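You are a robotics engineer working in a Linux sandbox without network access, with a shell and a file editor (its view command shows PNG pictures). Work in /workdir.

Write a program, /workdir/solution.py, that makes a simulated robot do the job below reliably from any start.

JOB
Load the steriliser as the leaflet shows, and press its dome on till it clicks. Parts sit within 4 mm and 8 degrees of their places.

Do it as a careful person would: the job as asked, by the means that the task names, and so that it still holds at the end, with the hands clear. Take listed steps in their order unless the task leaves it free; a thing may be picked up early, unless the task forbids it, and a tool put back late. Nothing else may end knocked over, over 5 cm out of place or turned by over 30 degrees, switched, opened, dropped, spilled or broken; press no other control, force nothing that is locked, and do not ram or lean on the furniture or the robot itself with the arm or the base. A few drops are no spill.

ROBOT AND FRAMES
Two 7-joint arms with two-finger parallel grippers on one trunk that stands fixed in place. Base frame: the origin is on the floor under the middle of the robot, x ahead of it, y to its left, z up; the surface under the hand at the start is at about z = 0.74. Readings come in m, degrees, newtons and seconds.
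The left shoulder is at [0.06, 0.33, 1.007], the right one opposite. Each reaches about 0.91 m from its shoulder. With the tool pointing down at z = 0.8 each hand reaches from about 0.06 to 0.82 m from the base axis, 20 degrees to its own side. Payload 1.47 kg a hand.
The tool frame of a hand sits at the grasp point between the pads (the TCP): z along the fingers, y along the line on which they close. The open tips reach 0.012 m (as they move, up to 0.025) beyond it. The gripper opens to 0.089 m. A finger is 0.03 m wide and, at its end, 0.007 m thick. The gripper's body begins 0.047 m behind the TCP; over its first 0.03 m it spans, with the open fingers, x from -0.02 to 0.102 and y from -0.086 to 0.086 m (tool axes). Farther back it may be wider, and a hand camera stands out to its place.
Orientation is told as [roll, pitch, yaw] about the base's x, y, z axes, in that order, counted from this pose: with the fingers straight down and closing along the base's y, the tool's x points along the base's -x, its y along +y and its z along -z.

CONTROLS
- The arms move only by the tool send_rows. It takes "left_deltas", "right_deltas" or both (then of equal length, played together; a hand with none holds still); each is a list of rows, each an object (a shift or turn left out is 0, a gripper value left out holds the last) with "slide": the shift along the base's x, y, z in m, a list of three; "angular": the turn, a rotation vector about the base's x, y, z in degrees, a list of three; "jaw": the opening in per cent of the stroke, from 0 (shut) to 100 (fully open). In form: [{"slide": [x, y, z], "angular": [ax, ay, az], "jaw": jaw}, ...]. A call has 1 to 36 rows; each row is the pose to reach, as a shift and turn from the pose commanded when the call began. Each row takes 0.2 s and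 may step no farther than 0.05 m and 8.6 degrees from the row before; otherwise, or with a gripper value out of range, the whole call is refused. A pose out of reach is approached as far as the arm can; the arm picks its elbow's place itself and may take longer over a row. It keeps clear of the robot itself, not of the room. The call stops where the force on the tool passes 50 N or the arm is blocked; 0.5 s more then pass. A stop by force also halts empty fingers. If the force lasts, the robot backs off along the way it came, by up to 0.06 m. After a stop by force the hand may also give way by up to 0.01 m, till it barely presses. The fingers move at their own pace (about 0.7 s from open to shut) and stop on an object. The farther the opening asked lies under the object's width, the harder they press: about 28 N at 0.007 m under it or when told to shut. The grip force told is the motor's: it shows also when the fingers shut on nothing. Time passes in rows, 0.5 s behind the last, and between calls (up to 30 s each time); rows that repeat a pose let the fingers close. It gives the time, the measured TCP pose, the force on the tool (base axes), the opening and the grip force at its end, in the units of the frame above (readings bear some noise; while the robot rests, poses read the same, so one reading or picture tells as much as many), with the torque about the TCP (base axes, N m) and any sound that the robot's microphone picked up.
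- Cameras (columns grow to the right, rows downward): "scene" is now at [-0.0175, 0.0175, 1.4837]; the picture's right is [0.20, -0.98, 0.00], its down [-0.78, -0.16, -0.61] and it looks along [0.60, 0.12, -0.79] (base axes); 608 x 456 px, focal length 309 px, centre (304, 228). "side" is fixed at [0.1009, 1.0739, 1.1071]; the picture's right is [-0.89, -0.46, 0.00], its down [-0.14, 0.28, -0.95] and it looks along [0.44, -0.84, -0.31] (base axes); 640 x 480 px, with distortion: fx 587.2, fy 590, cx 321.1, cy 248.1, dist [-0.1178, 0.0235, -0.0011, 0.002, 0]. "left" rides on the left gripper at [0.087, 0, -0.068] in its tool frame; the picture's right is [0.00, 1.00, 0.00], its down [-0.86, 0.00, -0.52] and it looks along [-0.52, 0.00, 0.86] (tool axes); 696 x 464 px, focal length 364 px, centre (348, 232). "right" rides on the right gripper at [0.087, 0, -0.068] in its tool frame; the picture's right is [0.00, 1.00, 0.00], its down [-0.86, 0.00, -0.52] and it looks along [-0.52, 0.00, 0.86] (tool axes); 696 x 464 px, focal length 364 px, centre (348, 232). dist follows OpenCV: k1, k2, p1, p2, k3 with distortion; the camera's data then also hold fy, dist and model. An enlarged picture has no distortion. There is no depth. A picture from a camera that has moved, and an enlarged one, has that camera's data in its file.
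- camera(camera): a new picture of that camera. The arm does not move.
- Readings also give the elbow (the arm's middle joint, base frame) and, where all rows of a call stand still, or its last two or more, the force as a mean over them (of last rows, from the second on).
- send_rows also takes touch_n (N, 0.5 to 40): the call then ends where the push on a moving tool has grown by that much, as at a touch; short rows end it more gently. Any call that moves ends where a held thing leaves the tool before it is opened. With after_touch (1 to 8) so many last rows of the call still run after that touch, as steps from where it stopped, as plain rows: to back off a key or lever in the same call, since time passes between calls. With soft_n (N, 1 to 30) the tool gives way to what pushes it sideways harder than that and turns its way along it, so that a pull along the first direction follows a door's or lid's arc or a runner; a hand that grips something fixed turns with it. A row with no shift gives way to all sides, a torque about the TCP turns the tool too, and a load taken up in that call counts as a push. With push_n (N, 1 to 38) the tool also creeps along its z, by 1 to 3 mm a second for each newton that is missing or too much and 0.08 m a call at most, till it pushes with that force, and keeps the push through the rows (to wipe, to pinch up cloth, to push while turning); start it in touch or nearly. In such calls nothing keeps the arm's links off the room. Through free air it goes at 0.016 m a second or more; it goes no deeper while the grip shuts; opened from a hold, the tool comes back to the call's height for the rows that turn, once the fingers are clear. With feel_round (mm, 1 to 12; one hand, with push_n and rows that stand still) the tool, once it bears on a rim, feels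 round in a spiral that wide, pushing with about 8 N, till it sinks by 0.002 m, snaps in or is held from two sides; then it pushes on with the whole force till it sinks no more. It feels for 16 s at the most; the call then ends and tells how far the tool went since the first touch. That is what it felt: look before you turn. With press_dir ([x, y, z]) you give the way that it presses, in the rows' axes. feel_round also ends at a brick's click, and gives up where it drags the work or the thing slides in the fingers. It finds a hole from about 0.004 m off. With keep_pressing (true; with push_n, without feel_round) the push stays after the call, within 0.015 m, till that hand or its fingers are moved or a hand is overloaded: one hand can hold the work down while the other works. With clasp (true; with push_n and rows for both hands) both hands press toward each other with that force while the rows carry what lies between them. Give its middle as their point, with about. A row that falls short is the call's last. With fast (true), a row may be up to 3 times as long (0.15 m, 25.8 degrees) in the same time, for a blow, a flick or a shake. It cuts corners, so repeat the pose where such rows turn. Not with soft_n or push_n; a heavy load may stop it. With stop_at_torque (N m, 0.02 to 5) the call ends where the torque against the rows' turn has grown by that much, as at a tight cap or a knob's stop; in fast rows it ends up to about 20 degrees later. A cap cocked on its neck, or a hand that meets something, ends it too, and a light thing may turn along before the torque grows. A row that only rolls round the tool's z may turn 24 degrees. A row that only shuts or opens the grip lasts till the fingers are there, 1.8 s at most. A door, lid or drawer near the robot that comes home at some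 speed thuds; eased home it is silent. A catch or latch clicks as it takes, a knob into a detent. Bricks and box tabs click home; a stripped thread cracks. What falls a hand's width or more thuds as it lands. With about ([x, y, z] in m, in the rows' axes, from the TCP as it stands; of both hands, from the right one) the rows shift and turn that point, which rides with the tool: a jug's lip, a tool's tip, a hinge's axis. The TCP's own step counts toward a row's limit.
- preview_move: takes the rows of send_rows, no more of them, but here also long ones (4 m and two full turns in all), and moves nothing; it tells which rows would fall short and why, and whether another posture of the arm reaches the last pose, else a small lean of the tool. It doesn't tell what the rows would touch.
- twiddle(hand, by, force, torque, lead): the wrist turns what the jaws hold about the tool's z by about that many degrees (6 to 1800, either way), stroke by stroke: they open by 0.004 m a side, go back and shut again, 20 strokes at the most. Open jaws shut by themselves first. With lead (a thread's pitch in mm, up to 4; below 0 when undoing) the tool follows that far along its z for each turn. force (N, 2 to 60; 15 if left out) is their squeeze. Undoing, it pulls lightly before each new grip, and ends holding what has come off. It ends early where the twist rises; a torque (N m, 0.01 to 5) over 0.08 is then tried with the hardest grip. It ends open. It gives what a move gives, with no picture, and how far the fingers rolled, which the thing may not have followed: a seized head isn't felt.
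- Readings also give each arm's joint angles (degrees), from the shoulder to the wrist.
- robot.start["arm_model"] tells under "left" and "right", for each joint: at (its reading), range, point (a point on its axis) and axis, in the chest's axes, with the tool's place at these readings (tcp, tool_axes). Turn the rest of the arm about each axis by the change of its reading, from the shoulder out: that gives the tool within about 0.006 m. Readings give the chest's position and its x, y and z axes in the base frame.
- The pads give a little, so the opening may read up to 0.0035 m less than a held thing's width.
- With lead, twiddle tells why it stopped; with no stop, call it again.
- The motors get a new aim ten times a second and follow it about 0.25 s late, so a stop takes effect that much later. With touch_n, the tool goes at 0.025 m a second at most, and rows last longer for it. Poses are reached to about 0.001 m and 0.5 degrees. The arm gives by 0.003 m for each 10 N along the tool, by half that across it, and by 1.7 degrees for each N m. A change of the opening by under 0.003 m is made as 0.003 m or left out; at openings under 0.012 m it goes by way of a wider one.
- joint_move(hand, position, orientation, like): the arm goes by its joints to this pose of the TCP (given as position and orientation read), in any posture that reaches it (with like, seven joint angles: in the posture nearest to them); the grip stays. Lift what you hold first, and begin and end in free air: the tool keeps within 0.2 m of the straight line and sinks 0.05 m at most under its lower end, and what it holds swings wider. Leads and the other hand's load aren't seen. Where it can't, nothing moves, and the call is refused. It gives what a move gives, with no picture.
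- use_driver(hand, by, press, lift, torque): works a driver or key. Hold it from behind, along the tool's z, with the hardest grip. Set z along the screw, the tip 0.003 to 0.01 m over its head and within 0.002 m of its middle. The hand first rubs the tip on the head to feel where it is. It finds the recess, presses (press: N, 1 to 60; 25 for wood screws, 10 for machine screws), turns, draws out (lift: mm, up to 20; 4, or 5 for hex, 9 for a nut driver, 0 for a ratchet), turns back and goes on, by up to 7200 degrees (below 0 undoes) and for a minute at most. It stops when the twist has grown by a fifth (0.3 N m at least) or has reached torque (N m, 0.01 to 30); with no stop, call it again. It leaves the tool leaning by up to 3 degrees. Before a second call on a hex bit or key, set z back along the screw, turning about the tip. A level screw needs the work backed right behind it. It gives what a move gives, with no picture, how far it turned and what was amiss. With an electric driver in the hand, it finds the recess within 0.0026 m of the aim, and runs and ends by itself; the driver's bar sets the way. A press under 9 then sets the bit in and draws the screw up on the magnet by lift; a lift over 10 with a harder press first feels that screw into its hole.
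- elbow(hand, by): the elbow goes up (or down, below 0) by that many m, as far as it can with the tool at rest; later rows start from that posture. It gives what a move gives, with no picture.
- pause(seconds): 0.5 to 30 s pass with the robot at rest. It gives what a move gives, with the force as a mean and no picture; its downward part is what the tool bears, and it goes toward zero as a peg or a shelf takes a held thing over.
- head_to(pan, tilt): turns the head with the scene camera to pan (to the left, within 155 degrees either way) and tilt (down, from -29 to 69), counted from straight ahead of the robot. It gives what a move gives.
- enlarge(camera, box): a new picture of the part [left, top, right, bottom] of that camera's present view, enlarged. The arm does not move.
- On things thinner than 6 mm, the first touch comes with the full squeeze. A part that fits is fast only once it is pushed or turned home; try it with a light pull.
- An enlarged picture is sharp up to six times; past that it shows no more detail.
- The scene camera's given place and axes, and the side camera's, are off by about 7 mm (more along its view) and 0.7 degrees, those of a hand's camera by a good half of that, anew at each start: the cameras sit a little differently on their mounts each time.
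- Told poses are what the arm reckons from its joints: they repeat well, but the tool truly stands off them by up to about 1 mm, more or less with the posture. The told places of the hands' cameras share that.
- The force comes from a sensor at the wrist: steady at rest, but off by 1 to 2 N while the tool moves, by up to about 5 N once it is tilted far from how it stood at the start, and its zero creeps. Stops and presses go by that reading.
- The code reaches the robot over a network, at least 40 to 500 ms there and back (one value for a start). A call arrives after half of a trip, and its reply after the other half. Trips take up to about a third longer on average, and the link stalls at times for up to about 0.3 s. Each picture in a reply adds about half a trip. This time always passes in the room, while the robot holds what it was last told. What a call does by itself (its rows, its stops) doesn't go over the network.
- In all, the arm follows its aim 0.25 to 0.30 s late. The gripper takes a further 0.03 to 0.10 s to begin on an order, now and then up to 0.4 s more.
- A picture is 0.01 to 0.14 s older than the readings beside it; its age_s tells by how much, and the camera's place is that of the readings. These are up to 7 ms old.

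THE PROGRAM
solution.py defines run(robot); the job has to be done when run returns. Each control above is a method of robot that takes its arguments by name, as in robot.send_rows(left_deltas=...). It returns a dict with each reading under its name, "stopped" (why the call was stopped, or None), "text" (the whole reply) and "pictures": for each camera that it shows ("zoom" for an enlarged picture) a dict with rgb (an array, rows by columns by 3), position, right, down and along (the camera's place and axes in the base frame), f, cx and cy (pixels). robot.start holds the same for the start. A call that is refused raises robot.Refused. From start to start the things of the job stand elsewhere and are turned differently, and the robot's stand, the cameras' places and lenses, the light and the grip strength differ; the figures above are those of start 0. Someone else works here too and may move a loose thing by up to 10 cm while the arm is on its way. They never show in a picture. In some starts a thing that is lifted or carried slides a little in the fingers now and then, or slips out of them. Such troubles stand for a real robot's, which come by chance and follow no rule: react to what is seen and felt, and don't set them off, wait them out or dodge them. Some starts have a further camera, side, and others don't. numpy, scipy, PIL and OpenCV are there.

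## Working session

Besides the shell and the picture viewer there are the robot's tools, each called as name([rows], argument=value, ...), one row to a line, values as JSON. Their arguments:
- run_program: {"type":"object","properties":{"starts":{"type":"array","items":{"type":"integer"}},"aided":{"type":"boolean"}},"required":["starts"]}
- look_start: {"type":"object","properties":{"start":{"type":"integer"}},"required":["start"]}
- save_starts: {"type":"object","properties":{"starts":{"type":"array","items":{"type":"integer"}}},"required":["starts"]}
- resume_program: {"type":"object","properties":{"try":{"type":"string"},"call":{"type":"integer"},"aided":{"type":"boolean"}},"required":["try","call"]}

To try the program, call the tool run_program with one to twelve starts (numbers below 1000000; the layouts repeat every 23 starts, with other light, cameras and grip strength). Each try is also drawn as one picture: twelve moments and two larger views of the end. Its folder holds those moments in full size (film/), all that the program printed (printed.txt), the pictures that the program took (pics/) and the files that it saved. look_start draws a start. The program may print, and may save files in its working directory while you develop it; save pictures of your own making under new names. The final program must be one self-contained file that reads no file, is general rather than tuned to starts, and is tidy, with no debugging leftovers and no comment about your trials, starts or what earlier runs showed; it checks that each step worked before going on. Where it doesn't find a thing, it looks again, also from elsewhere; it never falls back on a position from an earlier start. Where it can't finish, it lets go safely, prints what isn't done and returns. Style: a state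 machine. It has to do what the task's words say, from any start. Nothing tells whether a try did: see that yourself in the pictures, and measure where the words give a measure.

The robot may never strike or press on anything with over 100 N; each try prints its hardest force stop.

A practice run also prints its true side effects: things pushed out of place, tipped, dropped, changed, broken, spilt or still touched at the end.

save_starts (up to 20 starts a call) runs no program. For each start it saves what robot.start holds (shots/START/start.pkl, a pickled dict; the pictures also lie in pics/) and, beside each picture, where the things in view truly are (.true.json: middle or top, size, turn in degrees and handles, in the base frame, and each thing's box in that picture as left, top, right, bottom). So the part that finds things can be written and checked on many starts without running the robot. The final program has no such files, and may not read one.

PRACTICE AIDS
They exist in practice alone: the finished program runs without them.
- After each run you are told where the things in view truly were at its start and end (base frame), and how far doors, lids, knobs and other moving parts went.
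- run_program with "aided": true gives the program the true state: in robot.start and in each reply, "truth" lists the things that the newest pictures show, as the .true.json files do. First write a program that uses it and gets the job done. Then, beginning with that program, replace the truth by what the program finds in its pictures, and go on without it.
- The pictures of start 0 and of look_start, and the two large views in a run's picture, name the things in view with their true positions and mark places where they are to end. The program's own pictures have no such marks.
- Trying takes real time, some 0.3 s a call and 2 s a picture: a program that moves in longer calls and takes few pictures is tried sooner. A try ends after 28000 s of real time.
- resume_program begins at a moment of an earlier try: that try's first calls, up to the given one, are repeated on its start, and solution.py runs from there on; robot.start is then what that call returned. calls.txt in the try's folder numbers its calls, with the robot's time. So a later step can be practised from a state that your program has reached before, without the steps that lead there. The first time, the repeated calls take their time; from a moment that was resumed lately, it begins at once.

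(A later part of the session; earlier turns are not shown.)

```bash
cd /workdir && cat src/50_plan.py src/55_scene.py
```

```text
# ---------------------------------------------------------------- planning

@cache
def grasps_of(kind, grip):
    """The tool poses, in the part's frame, that close on the grip and touch the part nowhere else, and their merits."""
    lean, side, depth = grid(np.arange(-180, 180, 10) * DEGREE, np.arange(-12, 13, 3) * MM,
                             np.array([-2, 0.5, 2.5, 4, 6, 8, 11, 15, 20, 26]) * MM).T
    R, tip = attitude(0.0, 0.0, lean), fingertip(grip.width)
    spots = np.column_stack([side, np.zeros_like(side), tip - depth])
    tools = Pose(grip.middle - dot(R, spots[:, None]), R)
    line = tools.inverse().apply(MM * grid([0], [0], np.linspace(grip.low, grip.high, 16)))
    inside = np.min([PAD_HALF - np.abs(line[..., 0]), tip - line[..., 2], line[..., 2] - tip + PAD_LENGTH], axis=0)
    hold = np.clip((inside - MM) / (4 * MM), 0, 1).mean(axis=1) * (grip.high - grip.low)
    tools, merits = tools[hold > 3], -20 / hold[hold > 3] - (side[hold > 3] / (18 * MM)) ** 2
    pad = finger_blocks(grip.width)[0].surface(2.5 * MM) + [0, 2 * MM, 0]
    points = np.concatenate([pad, gripper_points(grip.width + 4 * MM, grip.width)])
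    margins = np.where(points[:, 2] < -0.046, 4 * MM, 1.3 * MM)
    bodies = Thing(kind, Pose.flat(0, 0, 0)).bodies()
    free = np.array([all(np.all(shape.distance(pose.local(tool.apply(points))) > margins) for shape, pose in bodies)
                     for tool in tools])
    return tools[free], merits[free]


def tightness(room):
    return np.where(room < 1, np.inf, 16 / np.maximum(room, 1))


def stances(arm, pose, grasps, points, terrain, shunned=()):
    """For each grasp of a part at that pose, the best turn about the part's axis: its merit and its tool pose."""
    spins = Pose(np.zeros((24, 3)), about_z(np.arange(24) * 15 * DEGREE))
    tools = (Pose.along(pose.p, pose.axis) * spins)[None] * grasps[:, None]
    merits, joints = arm.poise(tools), np.zeros(tools.p.shape[:2] + (7,))
    for failed in shunned:
        alike = (np.linalg.norm(tools.p - failed.p, axis=-1) < 0.03) & (dot(tools.R, failed.R).sum(axis=-1) > 2.8)
        merits[alike] -= 5

    def open_ones():
        indices = np.argwhere(np.isfinite(merits))
        return [tuple(chunk.T) for chunk in np.array_split(indices, len(indices) // 500 + 1) if len(chunk)]

    rough = np.zeros_like(merits)
    for subset in (points[:60:3], points[::7]):
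        for which in open_ones():
            rough[which] = tightness(terrain.clearance(tools[which].apply(subset)))
        merits[np.isinf(rough)] = -np.inf
    for which in open_ones():
        joints[which], strain = arm.postures(tools[which], lift=0.09)
        merits[which] -= strain
    merits[np.argsort(np.argsort(rough - merits, axis=1), axis=1) >= 6] = -np.inf
    for which in open_ones():
        merits[which] -= tightness(terrain.clearance(arm.body(joints[which], points, tools[which])))
    best = (np.arange(len(merits)), merits.argmax(axis=1))
    return merits[best], tools[best]


def viewpoint(arm, terrain, target, side, distance):
    """A tool pose from which the hand's camera sees the target, as near as may be from that side and distance."""
    azimuth, lean, farther = grid(np.arange(0, 360, 10) * DEGREE, np.arange(-20, 41, 10) * DEGREE, [1, 1.15, 1.35, 1.7]).T
    R = attitude(azimuth, 0.0, lean)
    tools = Pose(target - R @ CAMERA_SPOT - (distance * farther)[:, None] * (R @ CAMERA_VIEW), R)
    joints, strain = arm.postures(tools)
    merits = arm.poise(tools) - strain - (wrap(azimuth - side) / (20 * DEGREE)) ** 2 - 12 * (farther - 1)
    merits[terrain.gap(arm.body(joints, gripper_points(STROKE, STROKE), tools)) < 0.025] = -np.inf
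    return tools[np.argmax(merits)] if np.isfinite(merits.max()) else None


@dataclass
class Move:
    """One arm takes a part with the tool at the pick pose and lets it go at the goal: its seat, or a rest on the table."""
    merit: float
    arm: Arm
    part: Thing
    grip: Grip
    opening: float
    pick: Pose
    goal: Pose
    rest: Pose = None
    held: Pose = None
    mishaps: int = 0


def best_of(moves):
    return max((move for move in moves if move and np.isfinite(move.merit)), key=lambda move: move.merit, default=None)


class Planner:
    """Weighs the ways of moving one part among the other things."""
    RELEASE = 7 * MM
    GOOD = -19

    def __init__(self, arms, part, things, shunned=()):
        self.arms, self.part, self.things, self.shunned, self.picks = arms, part, things, shunned, {}
        self.without = Terrain([thing for thing in things if thing is not part])

    @cached_property
    def with_part(self):
        return Terrain(self.things)

    @cached_property
    def holds(self):
        """The arms and grips that can take the part now; a spare grip only if no other can."""
        for grips in (self.part.kind.grips, self.part.kind.spare_grips):
            if holds := [hold for hold in product(self.arms, grips) if any(np.isfinite(pick[0]) for pick in self.picks_of(*hold))]:
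                return holds
        return []

    def picks_of(self, arm, grip):
        """For each grasp: the merit, tool pose and opening of the best way to take the part."""
        if (arm, grip) not in self.picks:
            grasps, holds = grasps_of(self.part.kind, grip)
            widest = 2 * self.part.kind.shape.radius
            openings = [grip.width + 13 * MM, grip.width + 8 * MM]
            if self.part.pose.tilt > 20 and grip.width < widest < 0.05:
                openings.append(widest + 11 * MM)
            ways = [stances(arm, self.part.pose, grasps, gripper_points(opening, grip.width), self.with_part, self.shunned)
                    for opening in openings]
            best = np.argmax([merits for merits, _ in ways], axis=0)
            self.picks[arm, grip] = [(ways[k][0][i] + holds[i], ways[k][1][i], openings[k]) for i, k in enumerate(best)]
        return self.picks[arm, grip]

    def places(self, arm, grip, grasps, goal):
        return stances(arm, goal, grasps, gripper_points(grip.width + self.RELEASE, grip.width), self.without)

    def best_move(self, goal, rest=None):
        moves = []
        for arm, grip in self.holds:
            picks = self.picks_of(arm, grip)
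            merits = np.array([pick[0] for pick in picks])
            usable = np.nonzero(np.isfinite(merits))[0]
            merits = merits[usable] + self.places(arm, grip, grasps_of(self.part.kind, grip)[0][usable], goal)[0]
            _, tool, opening = picks[usable[np.argmax(merits)]]
            moves.append(Move(merits.max(), arm, self.part, grip, opening, tool, goal, rest))
        return best_of(moves)

    def rests(self, spots):
        """Ways to put the part on the table: the pose in which it is let go and that in which it settles."""
        shape = self.part.kind.shape
        for spot, (tilt, settled) in product(spots, self.part.kind.rests):
            axes = directions([tilt], 8)
            for axis, final in zip(axes, np.resize(directions([settled], 8), axes.shape)):
                yield shape.resting(spot, axis), shape.resting(spot, final)

    def relay(self, spots, seat, to_beat):
        """A move to a rest on the table from which the part goes to its seat better, or else the most upright rest."""
        endings = []
        for arm, grip in product(self.arms, self.part.kind.grips):
            grasps, holds = grasps_of(self.part.kind, grip)
            merits = holds + self.places(arm, grip, grasps, seat)[0]
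            if np.isfinite(merits).any():
                endings.append((arm, grip, grasps[np.isfinite(merits)], merits[np.isfinite(merits)]))
        best = None
        for goal, rest in self.rests(spots if endings else []):
            move = self.best_move(goal, rest)
            if not move or move.merit <= to_beat:
                continue
            onward = max(-100 - rest.tilt + move.merit,
                         *(np.max(merits + self.places(arm, grip, grasps, rest)[0]) for arm, grip, grasps, merits in endings))
            if min(move.merit, onward) > to_beat:
                to_beat = min(move.merit, onward)
                best = replace(move, merit=to_beat)
            if to_beat > self.GOOD + 3:
                break
        return best
# ---------------------------------------------------------------- what is where

FIXTURES = [board_kind, leaflet_kind]
KINDS = STEPS + [base_kind] + FIXTURES


class Scene:
    """The things whose places are known, and those that have gone from where they were."""

    def __init__(self):
        self.habits = make_habits()
        self.things, self.lost = [], []
        self.table = None

    def all_of(self, kind):
        return [thing for thing in self.things if thing.kind is kind]

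    def besides(self, thing):
        return [other for other in self.things if other is not thing]

    def missing(self):
        return [kind for kind in KINDS for _ in range(kind.count - len(self.all_of(kind)))]

    def terrain(self, floor=TABLE):
        return Terrain(self.things + self.lost, floor)

    def lose(self, thing):
        self.things.remove(thing)
        self.lost.append(thing)

    def seats(self, kind):
        """Where the things of this kind belong, the farthest first."""
        holder = self.all_of(rack_kind if kind in PLACES else base_kind)
        if not holder or kind not in STEPS:
            return []
        if kind not in PLACES:
            return [holder[0].pose.moved((RACK_LEDGE if kind is rack_kind else DOME_LEDGE) * UP)]
        peg, height = PLACES[kind]
        seats = [holder[0].pose * Pose.flat(*spot[:2], height * MM) for spot, at in zip(STATION_SPOTS, STATIONS) if at is peg]
        return sorted(seats, key=lambda seat: -seat.p[0])

    @staticmethod
    def sits_at(thing, seat):
        slack = 3.5 * MM if thing.kind in PLACES else 5 * MM
        off = np.linalg.norm(thing.middle - seat.apply(thing.kind.shape.middle))
        return off < slack and angle_between(thing.pose.axis, seat.axis) < (7 if thing.kind in PLACES else 3)

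    def is_seated(self, thing):
        return any(self.sits_at(thing, seat) for seat in self.seats(thing.kind))

    def empty_seats(self, kind):
        return [seat for seat in self.seats(kind) if not any(self.sits_at(thing, seat) for thing in self.all_of(kind))]

    def undone(self):
        """The steps of the leaflet that are still open, in their order."""
        return [kind for kind in STEPS if sum(map(self.is_seated, self.all_of(kind))) < kind.count]

    def bears_teat(self, thing):
        return thing.kind is collar_kind and any(
            np.linalg.norm(teat.pose.p - thing.pose.apply(COLLAR.height * UP)) < 6 * MM for teat in self.all_of(teat_kind))

    def riders(self, thing):
        """What goes along when this thing is shifted."""
        kinds = {rack_kind: list(PLACES), base_kind: STEPS}.get(thing.kind, [])
        if not any(map(self.is_seated, self.all_of(rack_kind))) and thing.kind is base_kind:
            return []
        return [part for part in self.things if part.kind in kinds and self.is_seated(part)]

    def refit(self, thing, views, reaches=WIDE):
        """The pose of a thing that is about where it was and lies as it did; None if the pictures do not bear that out."""
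        trials, turns = thing.lookalikes(), (0.3, 0.3, 5) if thing.pose.tilt < 1.5 else (2, 2, 8)
        shares = adjust({trial: Guess(trial.pose, (8, 8, 1), turns) for trial in trials}, views, reaches, self.besides(thing))
        return trials[0].pose if shares[trials[0]] >= max(thing.kind.least_share, 0.85 * max(shares.values())) else None

    def confirm(self, thing, views, reaches=WIDE):
        pose = self.refit(thing, views, reaches)
        if pose:
            for part in self.riders(thing):
                part.pose = pose * thing.pose.inverse() * part.pose
            thing.pose = pose
        return pose is not None

    def well_seen(self, thing, views):
        """The pictures that would show a good part of the thing from near by."""
        def shows(view):
            return np.linalg.norm(view.camera.p - thing.middle) < 0.4 and visible_edges(thing, view, self.besides(thing))[3] > 0.5
        return [] if thing.kind in FIXTURES else [view for view in views if shows(view)]

    def review(self, views, but=None):
        """Loses each loose thing that the pictures show to have gone. Tells whether all is as it was."""
        unchanged = True
        for thing in [thing for thing in self.besides(but) if not self.is_seated(thing) and not self.riders(thing)]:
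            if good := self.well_seen(thing, views):
                pose = self.refit(thing, good)
                if not pose or np.linalg.norm((pose.p - thing.pose.p)[:2]) > 7 * MM:
                    self.lose(thing)
                    unchanged = False
        return unchanged

    def inspect(self, views):
        """Measures afresh the dome if it is on, else the base and all that is seated in it."""
        seated = sorted(filter(self.is_seated, self.things), key=lambda thing: STEPS.index(thing.kind))
        for thing in seated[-1:] if dome_kind not in self.undone() else self.all_of(base_kind) + seated:
            if thing.kind not in PLACES or len(self.well_seen(thing, views)) >= 2 and not self.bears_teat(thing):
                trial = identify(thing, views, self.besides(thing), doubt=1.3)
                if not trial:
                    self.lose(thing)
                    continue
                for part in self.riders(thing):
                    part.pose = part.pose.moved(trial.pose.p - thing.pose.p)
                thing.pose = trial.pose

    def find_missing(self, views):
        """Searches the pictures for all that is missing: where it was, where it belongs, then everywhere."""
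        for ghost in self.lost:
            for pose in [ghost.pose] + self.empty_seats(ghost.kind) * (ghost.kind in PLACES):
                trial = Thing(ghost.kind, pose)
                if ghost.kind in self.missing() and len(self.well_seen(trial, views)) >= 2:
                    self.admit(trial, views)
        for kinds in ([rack_kind, base_kind], [dome_kind, *PLACES], FIXTURES):
            wanted = [kind for kind in self.missing() if kind in kinds]
            supports = [TABLE + height * MM for height in ((0, 12, 25, 45) if self.lost else (0, 12))]
            for thing in Search(self.habits, views, self.things).find(wanted, supports if dome_kind in kinds else [TABLE]):
                if thing.kind is rack_kind:
                    orient_rack(thing, views)
                self.admit(thing, views)
        self.lost = [thing for thing in self.lost if thing.kind in self.missing()]

    def admit(self, thing, views):
        """Takes a thing as found if its shape fits the pictures and it is none of the known ones."""
        thing = thing if thing.kind in FIXTURES else identify(thing, views, self.things)
        if thing and all(np.linalg.norm(thing.middle - other.middle) > 0.015 for other in self.all_of(thing.kind)):
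            self.things.append(thing)

    def first_sight(self, views):
        """Finds the plainest things, from them roughly how the cameras sit, and then all things."""
        search = Search(self.habits, views)
        rough = search.find([rack_kind, base_kind], [TABLE]) + search.find([dome_kind] + 3 * [collar_kind, teat_kind], [TABLE])
        self.calibrate(rough, views, (12,) + WIDE, by_holes=False)
        self.find_missing(views)

    @staticmethod
    def calibrate(things, views, reaches, by_holes):
        """Finds how the cameras sit on their mounts, from things that stand on the table."""
        upright = [thing for thing in things if thing.kind not in (soother_kind, bottle_kind, *FIXTURES)
                   and thing.pose.tilt < 37 and abs(thing.middle[2] - thing.kind.shape.middle[2] - TABLE) < 0.02]
        guesses = {thing: Guess(stood_up(thing, on_table=True), (15, 15, 0.5), (0.1, 0.1, 15)) for thing in upright}
        adjust(guesses, views, reaches, mounts=list(dict.fromkeys(view.mount for view in views)), by_holes=by_holes)

    def note_table(self):
        """The table reaches at least as far as the things on it."""
        spots = np.array([thing.middle[:2] for thing in self.things], np.float32)
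        rims = [thing.pose.apply(0.08 * directions([90], 12))[:, :2] for thing in self.things
                if thing.kind in (base_kind, rack_kind, dome_kind)]
        self.table = cv2.convexHull(np.concatenate([spots, *rims]).astype(np.float32))

    def free_spots(self, part, terrain):
        """Places on the table with room for the part, those that suit both arms and are roomiest first."""
        spots = grid(np.arange(0.36, 0.85, 0.01), np.arange(-0.4, 0.6, 0.01), [TABLE])
        inside = np.array([cv2.pointPolygonTest(self.table, (float(x), float(y)), True) for x, y, _ in spots])
        room = terrain.room_at(spots) - part.kind.shape.radius
        merits = np.minimum(room, 0.08) + np.minimum(inside, 0.08) - 0.2 * np.linalg.norm(spots[:, :2] - [0.52, 0.1], axis=1)
        merits[(room < 0.012) | (inside < 0.02)] = -np.inf
        chosen = []
        while np.isfinite(merits.max()) and len(chosen) < 8:
            chosen.append(spots[np.argmax(merits)])
            merits[np.linalg.norm(spots - chosen[-1], axis=1) < 0.07] = -np.inf
        return chosen
```

```bash
cd /workdir && cat src/40_arm.py src/25_gripper.py; cat tmp/dev.py; cat build.sh
```

```text
# ---------------------------------------------------------------- room to move

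class Terrain:
    """Heights of the things over the table, widened by several margins. What is above it can go straight up or down."""
    CORNER, SIZE = np.array([0.15, -0.78]), np.array([1150, 1680])
    MARGINS = (1, 2, 3, 5, 8, 15)
    LEVEL = 0.1 * MM

    def __init__(self, things, floor=TABLE):
        heights = np.full(self.SIZE, floor / self.LEVEL, np.int16)
        for thing in things:
            for shape, pose in thing.bodies():
                points = pose.apply(shape.skin)
                np.maximum.at(heights.ravel(), self.cells(points), (points[:, 2] / self.LEVEL).astype(np.int16))
        heights = cv2.morphologyEx(heights, cv2.MORPH_CLOSE, np.ones((3, 3), np.uint8))
        self.maps = {}
        for margin, growth in zip(self.MARGINS, np.diff(self.MARGINS, prepend=0)):
            heights = cv2.dilate(heights, cv2.getStructuringElement(cv2.MORPH_ELLIPSE, (2 * growth + 1,) * 2))
            self.maps[margin] = heights.ravel()

    def cells(self, points):
        rows, columns = (np.clip(((points[..., k] - self.CORNER[k]) / MM).astype(int), 0, self.SIZE[k] - 1) for k in (0, 1))
        return rows * self.SIZE[1] + columns

    def gap(self, points, margin=15, cells=None):
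        """How far each set of points is above what lies within the margin (mm) of it."""
        heights = self.maps[margin][self.cells(points) if cells is None else cells]
        return np.min(points[..., 2] - self.LEVEL * heights, axis=-1)

    def clearance(self, points):
        """The room (mm) round each set of points; room below counts for more than room to the side."""
        cells = self.cells(points)
        return np.max([np.minimum(margin, 1.6 / MM * self.gap(points, margin, cells)) for margin in self.MARGINS[:-1]], axis=0)

    def room_at(self, spots):
        """How far these spots on the table are from the nearest thing."""
        clear = (self.LEVEL * self.maps[1] < TABLE + MM).reshape(self.SIZE)
        return MM * cv2.distanceTransform(clear.astype(np.uint8), cv2.DIST_L2, 5).ravel()[self.cells(spots)]


# ---------------------------------------------------------------- the arms

class Interrupted(Exception):
    """A move did not end as planned."""


class Refusal(Interrupted):
    """The robot would not begin a move."""


def about_y(angle):
    return turn(angle[..., None] * [0.0, 1.0, 0.0])


def about_z(angle):
    return turn(angle[..., None] * UP)


class Arm:
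    """One arm. Its joints turn in turn about z and y; the left arm's readings count the turns about z backwards."""
    UPPER_ARM, FOREARM, HAND = np.array([[0.0525, 0, 0.293], [-0.0775, 0, 0.3425], [-0.076, 0, 0.247]])
    SPAN = 0.637
    BALL = directions([90, 115, 145, 180], 10)
    FLIP = np.diag([-1.0, 1, -1])

    def __init__(self, robot, side):
        self.robot, self.side = robot, side
        sign = 1 if side == "left" else -1
        self.senses = np.resize([-sign, 1], 7)
        self.shoulder = np.array([0.06, 0.33 * sign, 1.007])
        self.parking = Pose(np.array([0.33, 0.5 * sign, 1.1]), attitude(20 * DEGREE * sign, 0.0, 0.0))
        self.mount, self.clicks = Mount(), 0
        self.read(robot.start)

    def read(self, reply):
        R = Rotation.from_euler("xyz", reply[self.side + "_orientation"], degrees=True).as_matrix() @ self.FLIP
        self.tool = Pose(np.array(reply[self.side + "_position"], float), R)
        self.joints = self.senses * np.radians(reply[self.side + "_joint angles"])
        self.width = reply[self.side + "_grip_width"]
        self.grip_force = reply[self.side + "_gripper_force"]
        self.force = np.array(reply[self.side + "_wrist_force"], float)
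        self.clicks += any(line.startswith("heard") and ("snap" in line or "click" in line) for line in reply["text"].splitlines())

    def look(self):
        return View(self.robot.camera(camera=self.side)["pictures"][self.side], self.mount, self.tool, self.width)

    # What the arm can do.

    def links(self, joints):
        """The poses of the forearm (at the wrist) and of the tool, for an array of postures."""
        q = joints.T
        upper = about_z(q[0]) @ about_y(q[1]) @ about_z(q[2])
        lower = upper @ about_y(q[3])
        forearm = Pose(self.shoulder + upper @ self.UPPER_ARM + lower @ self.FOREARM, lower @ about_z(q[4]))
        hand = forearm.R @ about_y(q[5])
        return forearm, Pose(forearm.p + hand @ self.HAND, hand @ about_z(q[6] + np.pi))

    def postures(self, tools, lift=0.0, step=10, near=None):
        """For an array of tool poses, the least strained postures with the elbow up, and their strains.

        Each turn of the last joint fixes the wrist and so the forearm; the right turn sets the wrist's hinge square to it.
        """
        last = np.radians(np.arange(-160, 161, step))
        x, y, z = (tools.R[:, None, :, k] for k in range(3))
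        cosine, sine = np.cos(last)[:, None], np.sin(last)[:, None]
        offset, hinge = cosine * x - sine * y, -sine * x - cosine * y
        wrist = tools.p[:, None] - self.HAND[2] * z + self.HAND[0] * offset - self.shoulder
        level, height = np.hypot(wrist[..., 0], wrist[..., 1]), wrist[..., 2]
        (a, a_angle), (b, b_angle) = ((np.linalg.norm(v), np.arctan2(v[0], v[2])) for v in (self.UPPER_ARM, self.FOREARM))
        bend = np.arccos(np.clip((level ** 2 + height ** 2 - a * a - b * b) / (2 * a * b), -1, 1))
        first = bearing(wrist)
        second = np.arctan2(level, height) - np.arctan2(b * np.sin(bend), a + b * np.cos(bend)) - a_angle
        fourth = bend + a_angle - b_angle
        outward, pitch = heading(first), (second + fourth)[..., None]
        forearm, under = np.sin(pitch) * outward + np.cos(pitch) * UP, np.cos(pitch) * outward - np.sin(pitch) * UP
        fifth = np.arctan2(-dot(hinge, under), dot(hinge, np.cross(UP, outward)))
        sixth = np.arctan2(dot(forearm, offset), dot(forearm, z))
        joints = np.stack(np.broadcast_arrays(first, second, 0.0, fourth, fifth, sixth, last), axis=-1)
        askew = np.maximum(np.abs(dot(forearm, hinge)) / DEGREE - 0.65 * step, 0)
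        span = np.hypot(level, np.maximum(np.abs(height), height + lift))
        strain = ((last / (150 * DEGREE)) ** 2 + (fifth / (90 * DEGREE)) ** 2 + (np.maximum(span - 0.56, 0) / 0.07) ** 2
                  + (np.maximum(30 * DEGREE - sixth, 0) / (30 * DEGREE)) ** 2 + askew ** 2)
        strain[(askew > 4) | (span > self.SPAN) | (level < 0.2) | (wrist[..., 0] < 0.12) | (fourth > 165 * DEGREE)
               | (np.abs(fifth) > 140 * DEGREE) | (sixth < -70 * DEGREE) | (sixth > 160 * DEGREE)] += 1000
        best = np.argmin(strain + (0 if near is None else 4 * np.sum((joints - near) ** 2, axis=-1)), axis=1)
        rows = np.arange(len(best))
        return joints[rows, best], np.where(strain[rows, best] < 1000, strain[rows, best], np.inf)

    def posture(self, tool, near=None):
        return self.postures(tool[None], step=1, near=near)[0][0]

    @staticmethod
    def poise(tools):
        """A merit for the attitude of each tool pose; minus infinity where it leans too far."""
        _, roll, lean = attitude_angles(tools.R)
        possible = (lean > -46 * DEGREE) & (lean < 64 * DEGREE) & (np.abs(roll) < 22 * DEGREE)
        strain = (lean / np.where(lean > 0, 38 * DEGREE, 28 * DEGREE)) ** 2 + (roll / (12 * DEGREE)) ** 2
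        return np.where(possible, -strain, -np.inf)

    def body(self, joints, points, tools=None):
        """Points on the gripper (given in tool axes), the wrist and the forearm, for an array of postures."""
        forearm, reached = self.links(joints)
        tools = tools or reached
        balls = [(tools.p - back * tools.axis, 0.052) for back in (0.19, 0.23, 0.27)]
        balls += [(forearm.p + side * width * forearm.R[..., 1] - back * forearm.axis, 0.05)
                  for back, width in ((0, 0.055), (0.07, 0.055), (0.14, 0.04), (0.21, 0.015)) for side in (-1, 0, 1)]
        return np.concatenate([tools.apply(points)] + [middle[:, None] + r * self.BALL for middle, r in balls], axis=1)

    # Moving.

    def command(self, control, **arguments):
        """Calls a control of the robot. Tells whether a touch ended the call; any other stop interrupts."""
        try:
            reply = control(**arguments)
        except self.robot.Refused as refusal:
            raise Refusal(str(refusal)) from None
        self.read(reply)
        if reply["stopped"] and "as much as was asked" not in reply["stopped"]:
            raise Interrupted(reply["stopped"])
        return bool(reply["stopped"])

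    def send(self, rows, **options):
        return self.command(self.robot.send_rows, **{self.side + "_deltas": rows}, **options)

    def follow(self, poses, touch=None):
        """Goes through the poses, a row each. Tells whether a touch ended the move."""
        start = self.tool
        while poses:
            part, poses = poses[:36], poses[36:]
            rows = [{"slide": (pose.p - start.p).tolist(),
                     "angular": Rotation.from_matrix(pose.R @ start.R.T).as_rotvec(degrees=True).tolist()} for pose in part]
            if self.send(rows, **({"touch_n": touch} if touch else {})):
                return True
            start = part[-1]
        return False

    @staticmethod
    def paced(path, step):
        """Poses along a path (an array of poses), no more than a step or six degrees apart."""
        effort = np.hypot(np.linalg.norm(np.diff(path.p, axis=0), axis=1) / step, path[:-1].angle_to(path[1:]) / 6.5)
        effort = np.concatenate([[0], np.cumsum(effort + 1e-6)])
        marks = np.linspace(0, effort[-1], int(effort[-1]) + 2)[1:]
        places = np.column_stack([np.interp(marks, effort, column) for column in path.p.T])
        return [Pose(p, R) for p, R in zip(places, Slerp(effort, Rotation.from_matrix(path.R))(marks).as_matrix())]

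    def glide(self, goal, step=0.02, touch=None):
        return self.follow(self.paced(Pose(np.array([self.tool.p, goal.p]), np.array([self.tool.R, goal.R])), step), touch)

    def settle(self, goal):
        """Makes up what the arm fell short of a goal."""
        for _ in range(3):
            miss, askew = np.linalg.norm(goal.p - self.tool.p), self.tool.angle_to(goal)
            if miss < 0.7 * MM and askew < 0.4:
                return
            self.glide(goal)
        if np.linalg.norm(goal.p - self.tool.p) > 2.5 * MM or self.tool.angle_to(goal) > 2:
            raise Interrupted("the arm does not reach its pose")

    def shaft(self, tool, joints, height):
        """Tool poses from this one straight up to the height, drawn in where the arm would not reach."""
        rises = np.linspace(0, max(height - tool.p[2], 0), 20)[:, None] * UP
        wrists = self.links(joints[None])[0].p - self.shoulder + rises
        span = max(self.SPAN, np.linalg.norm(wrists[0]))
        allowed = np.sqrt(span ** 2 - np.minimum(wrists[:, 2], 0.55) ** 2)
        drawn = np.minimum(allowed / np.hypot(wrists[:, 0], wrists[:, 1]) - 1, 0)[:, None] * wrists * [1, 1, 0]
        return Pose(tool.p + rises + drawn, np.tile(tool.R, (20, 1, 1)))

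    def swing_to(self, goal, joints):
        """Moves the joints evenly to that posture, in stretches short enough to keep near the planned way."""
        count = int(np.abs(joints - self.joints)[:6].max() / (60 * DEGREE)) + 1
        stops = np.linspace(self.joints, joints, count + 1)[1:]
        for tool, like in zip([*self.links(stops)[1][:-1], goal], stops):
            orientation = Rotation.from_matrix(tool.R @ self.FLIP).as_euler("xyz", degrees=True)
            try:
                self.command(self.robot.joint_move, hand=self.side, position=tool.p.tolist(),
                             orientation=orientation.tolist(), like=np.degrees(self.senses * like).tolist())
            except Refusal:
                way = self.links(np.linspace(self.joints, like, 20))[1]
                self.follow(self.paced(way.moved(np.linspace(self.tool.p - way.p[0], tool.p - way.p[-1], 20)), 0.03))

    def travel(self, goal, terrain, over=0.0, load=np.zeros((0, 3))):
        """Up, across the terrain and down to that far over the goal. The load is points on what the hand holds."""
        points = np.concatenate([gripper_points(round(self.width, 3), round(self.width, 3)), load])
        final = self.posture(goal)
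        goal = goal.moved(over * UP)
        final = self.posture(goal, near=final)
        for height in np.arange(min(self.tool.p[2], goal.p[2]), 1.3, 0.015):
            ascent, descent = self.shaft(self.tool, self.joints, height), self.shaft(goal, final, height)
            start = self.joints + self.posture(ascent[-1], self.joints) - self.posture(self.tool, self.joints)
            end = self.posture(descent[-1], near=final)
            if terrain.gap(self.body(np.linspace(start, end, 60), points)).min() > 0.02:
                break
        else:
            raise Interrupted("there is no clear way")
        if height > self.tool.p[2] + 3 * MM:
            self.follow(self.paced(ascent, 0.03))
        self.swing_to(descent[-1], end)
        if height > goal.p[2] + MM:
            self.follow(self.paced(descent[::-1], 0.03))
        if np.linalg.norm(goal.p - self.tool.p) > 4 * MM or self.tool.angle_to(goal) > 2:
            self.settle(goal)

    def holds(self, grip):
        return self.grip_force > (1.5 if grip.soft else 10) and self.width < grip.width + 3 * MM

    def set_jaw(self, width):
        if abs(width - self.width) > MM or self.grip_force > 1:
            self.send([{"jaw": float(np.clip(100 * width / STROKE, 0, 100))}])

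    def wait(self):
        self.command(self.robot.pause, seconds=0.5)
# ---------------------------------------------------------------- shape of the gripper

STROKE = 88.7 * MM
PAD_LENGTH, PAD_HALF = 40 * MM, 15.5 * MM
CAMERA_SPOT = np.array([0.087, 0.0, -0.068])
CAMERA_VIEW = np.array([-0.5176, 0.0, 0.8556])


def fingertip(width):
    """How far the tips stand beyond the tool's origin at this opening: each finger swings on a 55 mm link."""
    return np.sqrt((55 * MM) ** 2 - (width / 2 - 8.9 * MM) ** 2) - 30.04 * MM


def finger_blocks(width):
    """Pad, finger back, knuckle and outer link of both fingers, in tool axes."""
    y, z = width / 2 / MM, fingertip(width) / MM
    blocks = []
    for half, near, far, back, front in ((15.5, 0, 7, 40, 0), (8, 7, 13.5, 40, 8.5), (14, 0, 20, 70, 39),
                                         (7, 15, 33, 80, 48), (7, 30, 50 - y / 7, 92, 60)):
        blocks.append(Block((-half, y + near, z - back), (half, y + far, z - front)))
        blocks.append(Block((-half, -y - far, z - back), (half, -y - near, z - front)))
    return blocks


HAND_BLOCKS = [Block((-24, -51, -95), (24, 51, -47)), Block((-36, -48, -165), (36, 48, -95)),
               Block((-62, -18, -128), (-30, 18, -79)), Block((72, -16, -102), (109, 16, -64)),
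               Block((30, -7, -130), (80, 7, -92))]


@cache
def gripper_points(width, closed):
    """Points all over the gripper at that opening, and on the tips as far out as they swing in closing."""
    fingers = finger_blocks(width)
    points = [block.surface(6 * MM) for block in fingers[:4]] + [block.surface(11 * MM) for block in fingers[4:]]
    tips = np.concatenate(points[:4])
    tips = tips[tips[:, 2] > fingertip(width) - 9 * MM] + (fingertip(closed) - fingertip(width)) * UP
    return np.concatenate([tips] + points + [block.surface(16 * MM) for block in HAND_BLOCKS])
# ---- development logging
import time as _time, traceback as _tb
_K={'bottle collar':collar_kind,'latex teat':teat_kind,'steriliser base':base_kind,'peg rack':rack_kind,'steriliser dome':dome_kind,'soother':soother_kind,'upturned bottle':bottle_kind,'draining board':board_kind,'leaflet':leaflet_kind}
_D=dict(truth=[],t=0,n=0,job=None,state='',told=set(),t0=_time.time(),quiet=0,sh=[])
class _Stop(BaseException): pass
def _f(v,k=1000): return '['+' '.join(f'{x*k:.1f}' for x in v)+']'
def _err(t):
    c=[x for x in _D['truth'] if _K.get(x['name']) is t.kind]
    if not c: return f'{t.kind.name} {t.middle.round(3)} T{t.pose.tilt:.0f}'
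    x=min(c,key=lambda x:np.linalg.norm(x['centre']-t.middle)); e=t.middle-x['centre']
    if t.kind in(board_kind,leaflet_kind): e[2]=0
    return f"{t.kind.name} e{_f(e)} T{t.pose.tilt:.0f}/{x['tilt']}"+(f" y{np.degrees(wrap(bearing(t.pose.R[:,0])-np.radians(x['yaw']))):.1f}" if t.kind is rack_kind else '')
def _changes(new):
    job=_D['job']
    if job.scene.table is None: return
    for x in new:
        k=_K.get(x['name']); key=(x['name'],tuple(np.round(x['centre'],2)))
        if k is None or k in FIXTURES or key in _D['told']: continue
        if job.move and job.move.held and k is job.move.part.kind and np.linalg.norm((job.move.arm.tool*job.move.held).apply(k.shape.middle)-x['centre'])<0.02: continue
        if min([np.linalg.norm(t.middle-x['centre']) for t in job.scene.all_of(k)]+[1])>0.006:
            _D['told'].add(key); print(f"    TRUTH#{_D['n']} {k.name} is at {x['centre']} T{x['tilt']}")
def _things(ts): return [(t.kind.name,t.pose.p,t.pose.R) for t in ts]
def _dump(x):
    import pickle
    with open('dump.pkl','ab') as f: pickle.dump(x,f)
class _Spy:
    def __init__(s,r): s.r=r; s.start=r.start; s.Refused=r.Refused
    def __getattr__(s,n):
        def call(**kw):
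            if _D['n']>900 or _D['t']>1700 or _time.time()-_D['t0']>4000: raise _Stop()
            r=getattr(s.r,n)(**kw); _D['n']+=1; _D['t']=r.get('time_s',_D['t'])
            if r.get('pictures') and r.get('truth'):
                new=r['truth']; _changes(new)
                _D['truth']=new if _D['job'].scene.table is not None and _D['state'] not in('search','inspect') else new+[x for x in _D['truth'] if not any(x['name']==y['name'] and np.linalg.norm(np.subtract(x['centre'],y['centre']))<.02 for y in new)]
            if n=='camera':
                j=_D['job']; a=j.left if kw['camera']=='left' else j.right
                _dump(dict(n=_D['n'],state=_D['state'],side=a.side,tool=(a.tool.p,a.tool.R),width=a.width,error=a.mount.error,truth=r.get('truth'),things=_things(j.scene.things),
                           held=(j.move.part.kind.name,j.move.held.p,j.move.held.R,j.move.grip.radius) if j.move and j.move.held else None))
            else:
                h=kw.get('hand') or ('left' if 'left_deltas' in kw else 'right' if 'right_deltas' in kw else _D['job'].arm.side); rows=kw.get(h+'_deltas',[{}])
                odd=[l for l in r['text'].split('\n') if l and not l.startswith(('time_s','left_','right_','chest','head pan','stops so','stopped','left joints allow','right joints allow'))]
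                if r['stopped'] or odd or ('jaw' in rows[0] and r[h+'_gripper_force']>1) or _D['state']=='press' and 'heard' in r['text']:
                    print(f"      #{_D['n']} {n[:5]} {h[0]} n{len(rows)} p{r[h+'_position']} w{r[h+'_grip_width']} g{r[h+'_gripper_force']} F{r[h+'_wrist_force']}",f"TOUCH M{r[h+'_wrist_torque']}" if 'as much as was asked' in (r['stopped'] or '') else r['stopped'] or '',*odd)
            return r
        return call
_adjust=adjust
def adjust(guesses,views,reaches=NEAR,others=(),mounts=(),by_holes=True):
    before={t:Thing(t.kind,t.pose) for t in guesses}
    sh=_adjust(guesses,views,reaches,others,mounts,by_holes)
    if mounts: print('    mounts',[_f(np.r_[m.error[:3],m.error[3:]*0.0573]) for m in mounts])
    elif _D['quiet']==2: _D['sh']+=list(sh.values())
    elif _D['state'] not in('survey','calibrate'):
        for t in list(sh)[:1]:
            if not _D['quiet'] or sh[t]<t.kind.least_share*1.25: print(f"    fit#{_D['n']} {_err(t)} moved{_f(t.middle-before[t].middle)} {angle_between(t.pose.axis,before[t].pose.axis):.1f}deg s{'/'.join(f'{x:.2f}' for x in sh.values())}")
    return sh
def _hush(name):
    f=getattr(Scene,name)
    def g(self,*a,**k):
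        _D['quiet']=1; r=f(self,*a,**k); _D['quiet']=0; return r
    setattr(Scene,name,g)
_mh=Job.measure_held
def _m(self,view):
    _D['quiet']=2; m=self.move; h=m.held
    try: _mh(self,view)
    finally:
        _D['quiet']=0; t=Thing(m.part.kind,view.tool*m.held); o=Thing(m.part.kind,view.tool*h)
        print(f"    held#{_D['n']} {_err(t)} moved{_f(t.middle-o.middle)} {angle_between(t.pose.axis,o.pose.axis):.1f}deg s{max(_D['sh']+[0]):.2f} n{len(_D['sh'])}"); _D['sh']=[]
Job.measure_held=_m
_hush('review'); _hush('inspect'); _hush('find_missing')
_lose=Scene.lose
def _l(self,t): print('    LOST',_err(t),t.middle.round(3)); _lose(self,t)
Scene.lose=_l
def _wrap(name):
    f=getattr(Job,name)
    def g(self):
        _D['state']=name; t0=_time.process_time(); had=list(self.scene.things); old=self.move
        if name not in('search','plan','grasp','carry','set_down','check') or (name=='search' and self.scene.missing()): print(f"{name.upper()} #{_D['n']} t{_D['t']:.0f}")
        if name=='plan': _dump(dict(n=_D['n'],state='plan',things=_things(self.scene.things),lost=_things(self.scene.lost),table=self.scene.table))
        r=f(self); sc=self.scene
        if name=='calibrate': print('   ','; '.join(_err(t) for t in sc.things))
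        if name in('survey','search') and (sc.missing() or name=='search' and had!=sc.things): print('    FOUND',[_err(t)+str(t.middle.round(3)) for t in sc.things if t not in had and name=='search'],'MISSING',[k.name for k in sc.missing()])
        if name=='inspect':
            print('    '+'; '.join(f"{t.kind.name} off{min(np.linalg.norm(t.middle-s.apply(t.kind.shape.middle)) for s in sc.seats(t.kind))*1000:.1f} T{t.pose.tilt:.0f}" for t in sc.things if sc.seats(t.kind) and np.linalg.norm((t.middle-sc.seats(t.kind)[0].p)[:2])<(.16 if t.kind in PLACES else .05) and t.middle[2]>.765 and (t.kind in PLACES)<=(np.linalg.norm((t.middle-sc.all_of(rack_kind)[0].middle)[:2])<.1)))
        if name=='plan' and self.move is not old:
            m=self.move; a=np.degrees(attitude_angles(m.pick.R))
            print(f"MOVE #{_D['n']} t{_D['t']:.0f} {m.arm.side} {m.part.kind.name} at {m.part.middle.round(3)} T{m.part.pose.tilt:.0f} -> {m.goal.p.round(3)} T{m.goal.tilt:.0f}{' RELAY' if m.rest else ''} merit {m.merit:.1f} r{m.grip.radius} open {m.opening*1000:.0f} att {a.round()} cpu{_time.process_time()-t0:.1f}")
        return r
    setattr(Job,name,g)
for _s in State: _wrap(_s.name.lower())
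def run(robot):
    job=_D['job']=Job(_Spy(robot))
    try: job.run()
    except _Stop: print('WATCHDOG')
    except Exception: print(_tb.format_exc())
    print('END',_D['n'],_D['t'],'cpu',round(_time.process_time()),'real',round(_time.time()-_D['t0']))
    print('\n'*3000)
#!/bin/bash
cd /workdir; out=solution.py; : > $out
for f in src/[0-9]*.py "$@"; do cat $f >> $out; printf '\n\n' >> $out; done
python3 - <<'PY'
s=open('/workdir/solution.py').read().rstrip('\n')+'\n'; open('/workdir/solution.py','w').write(s); compile(s,'solution.py','exec')
PY
```

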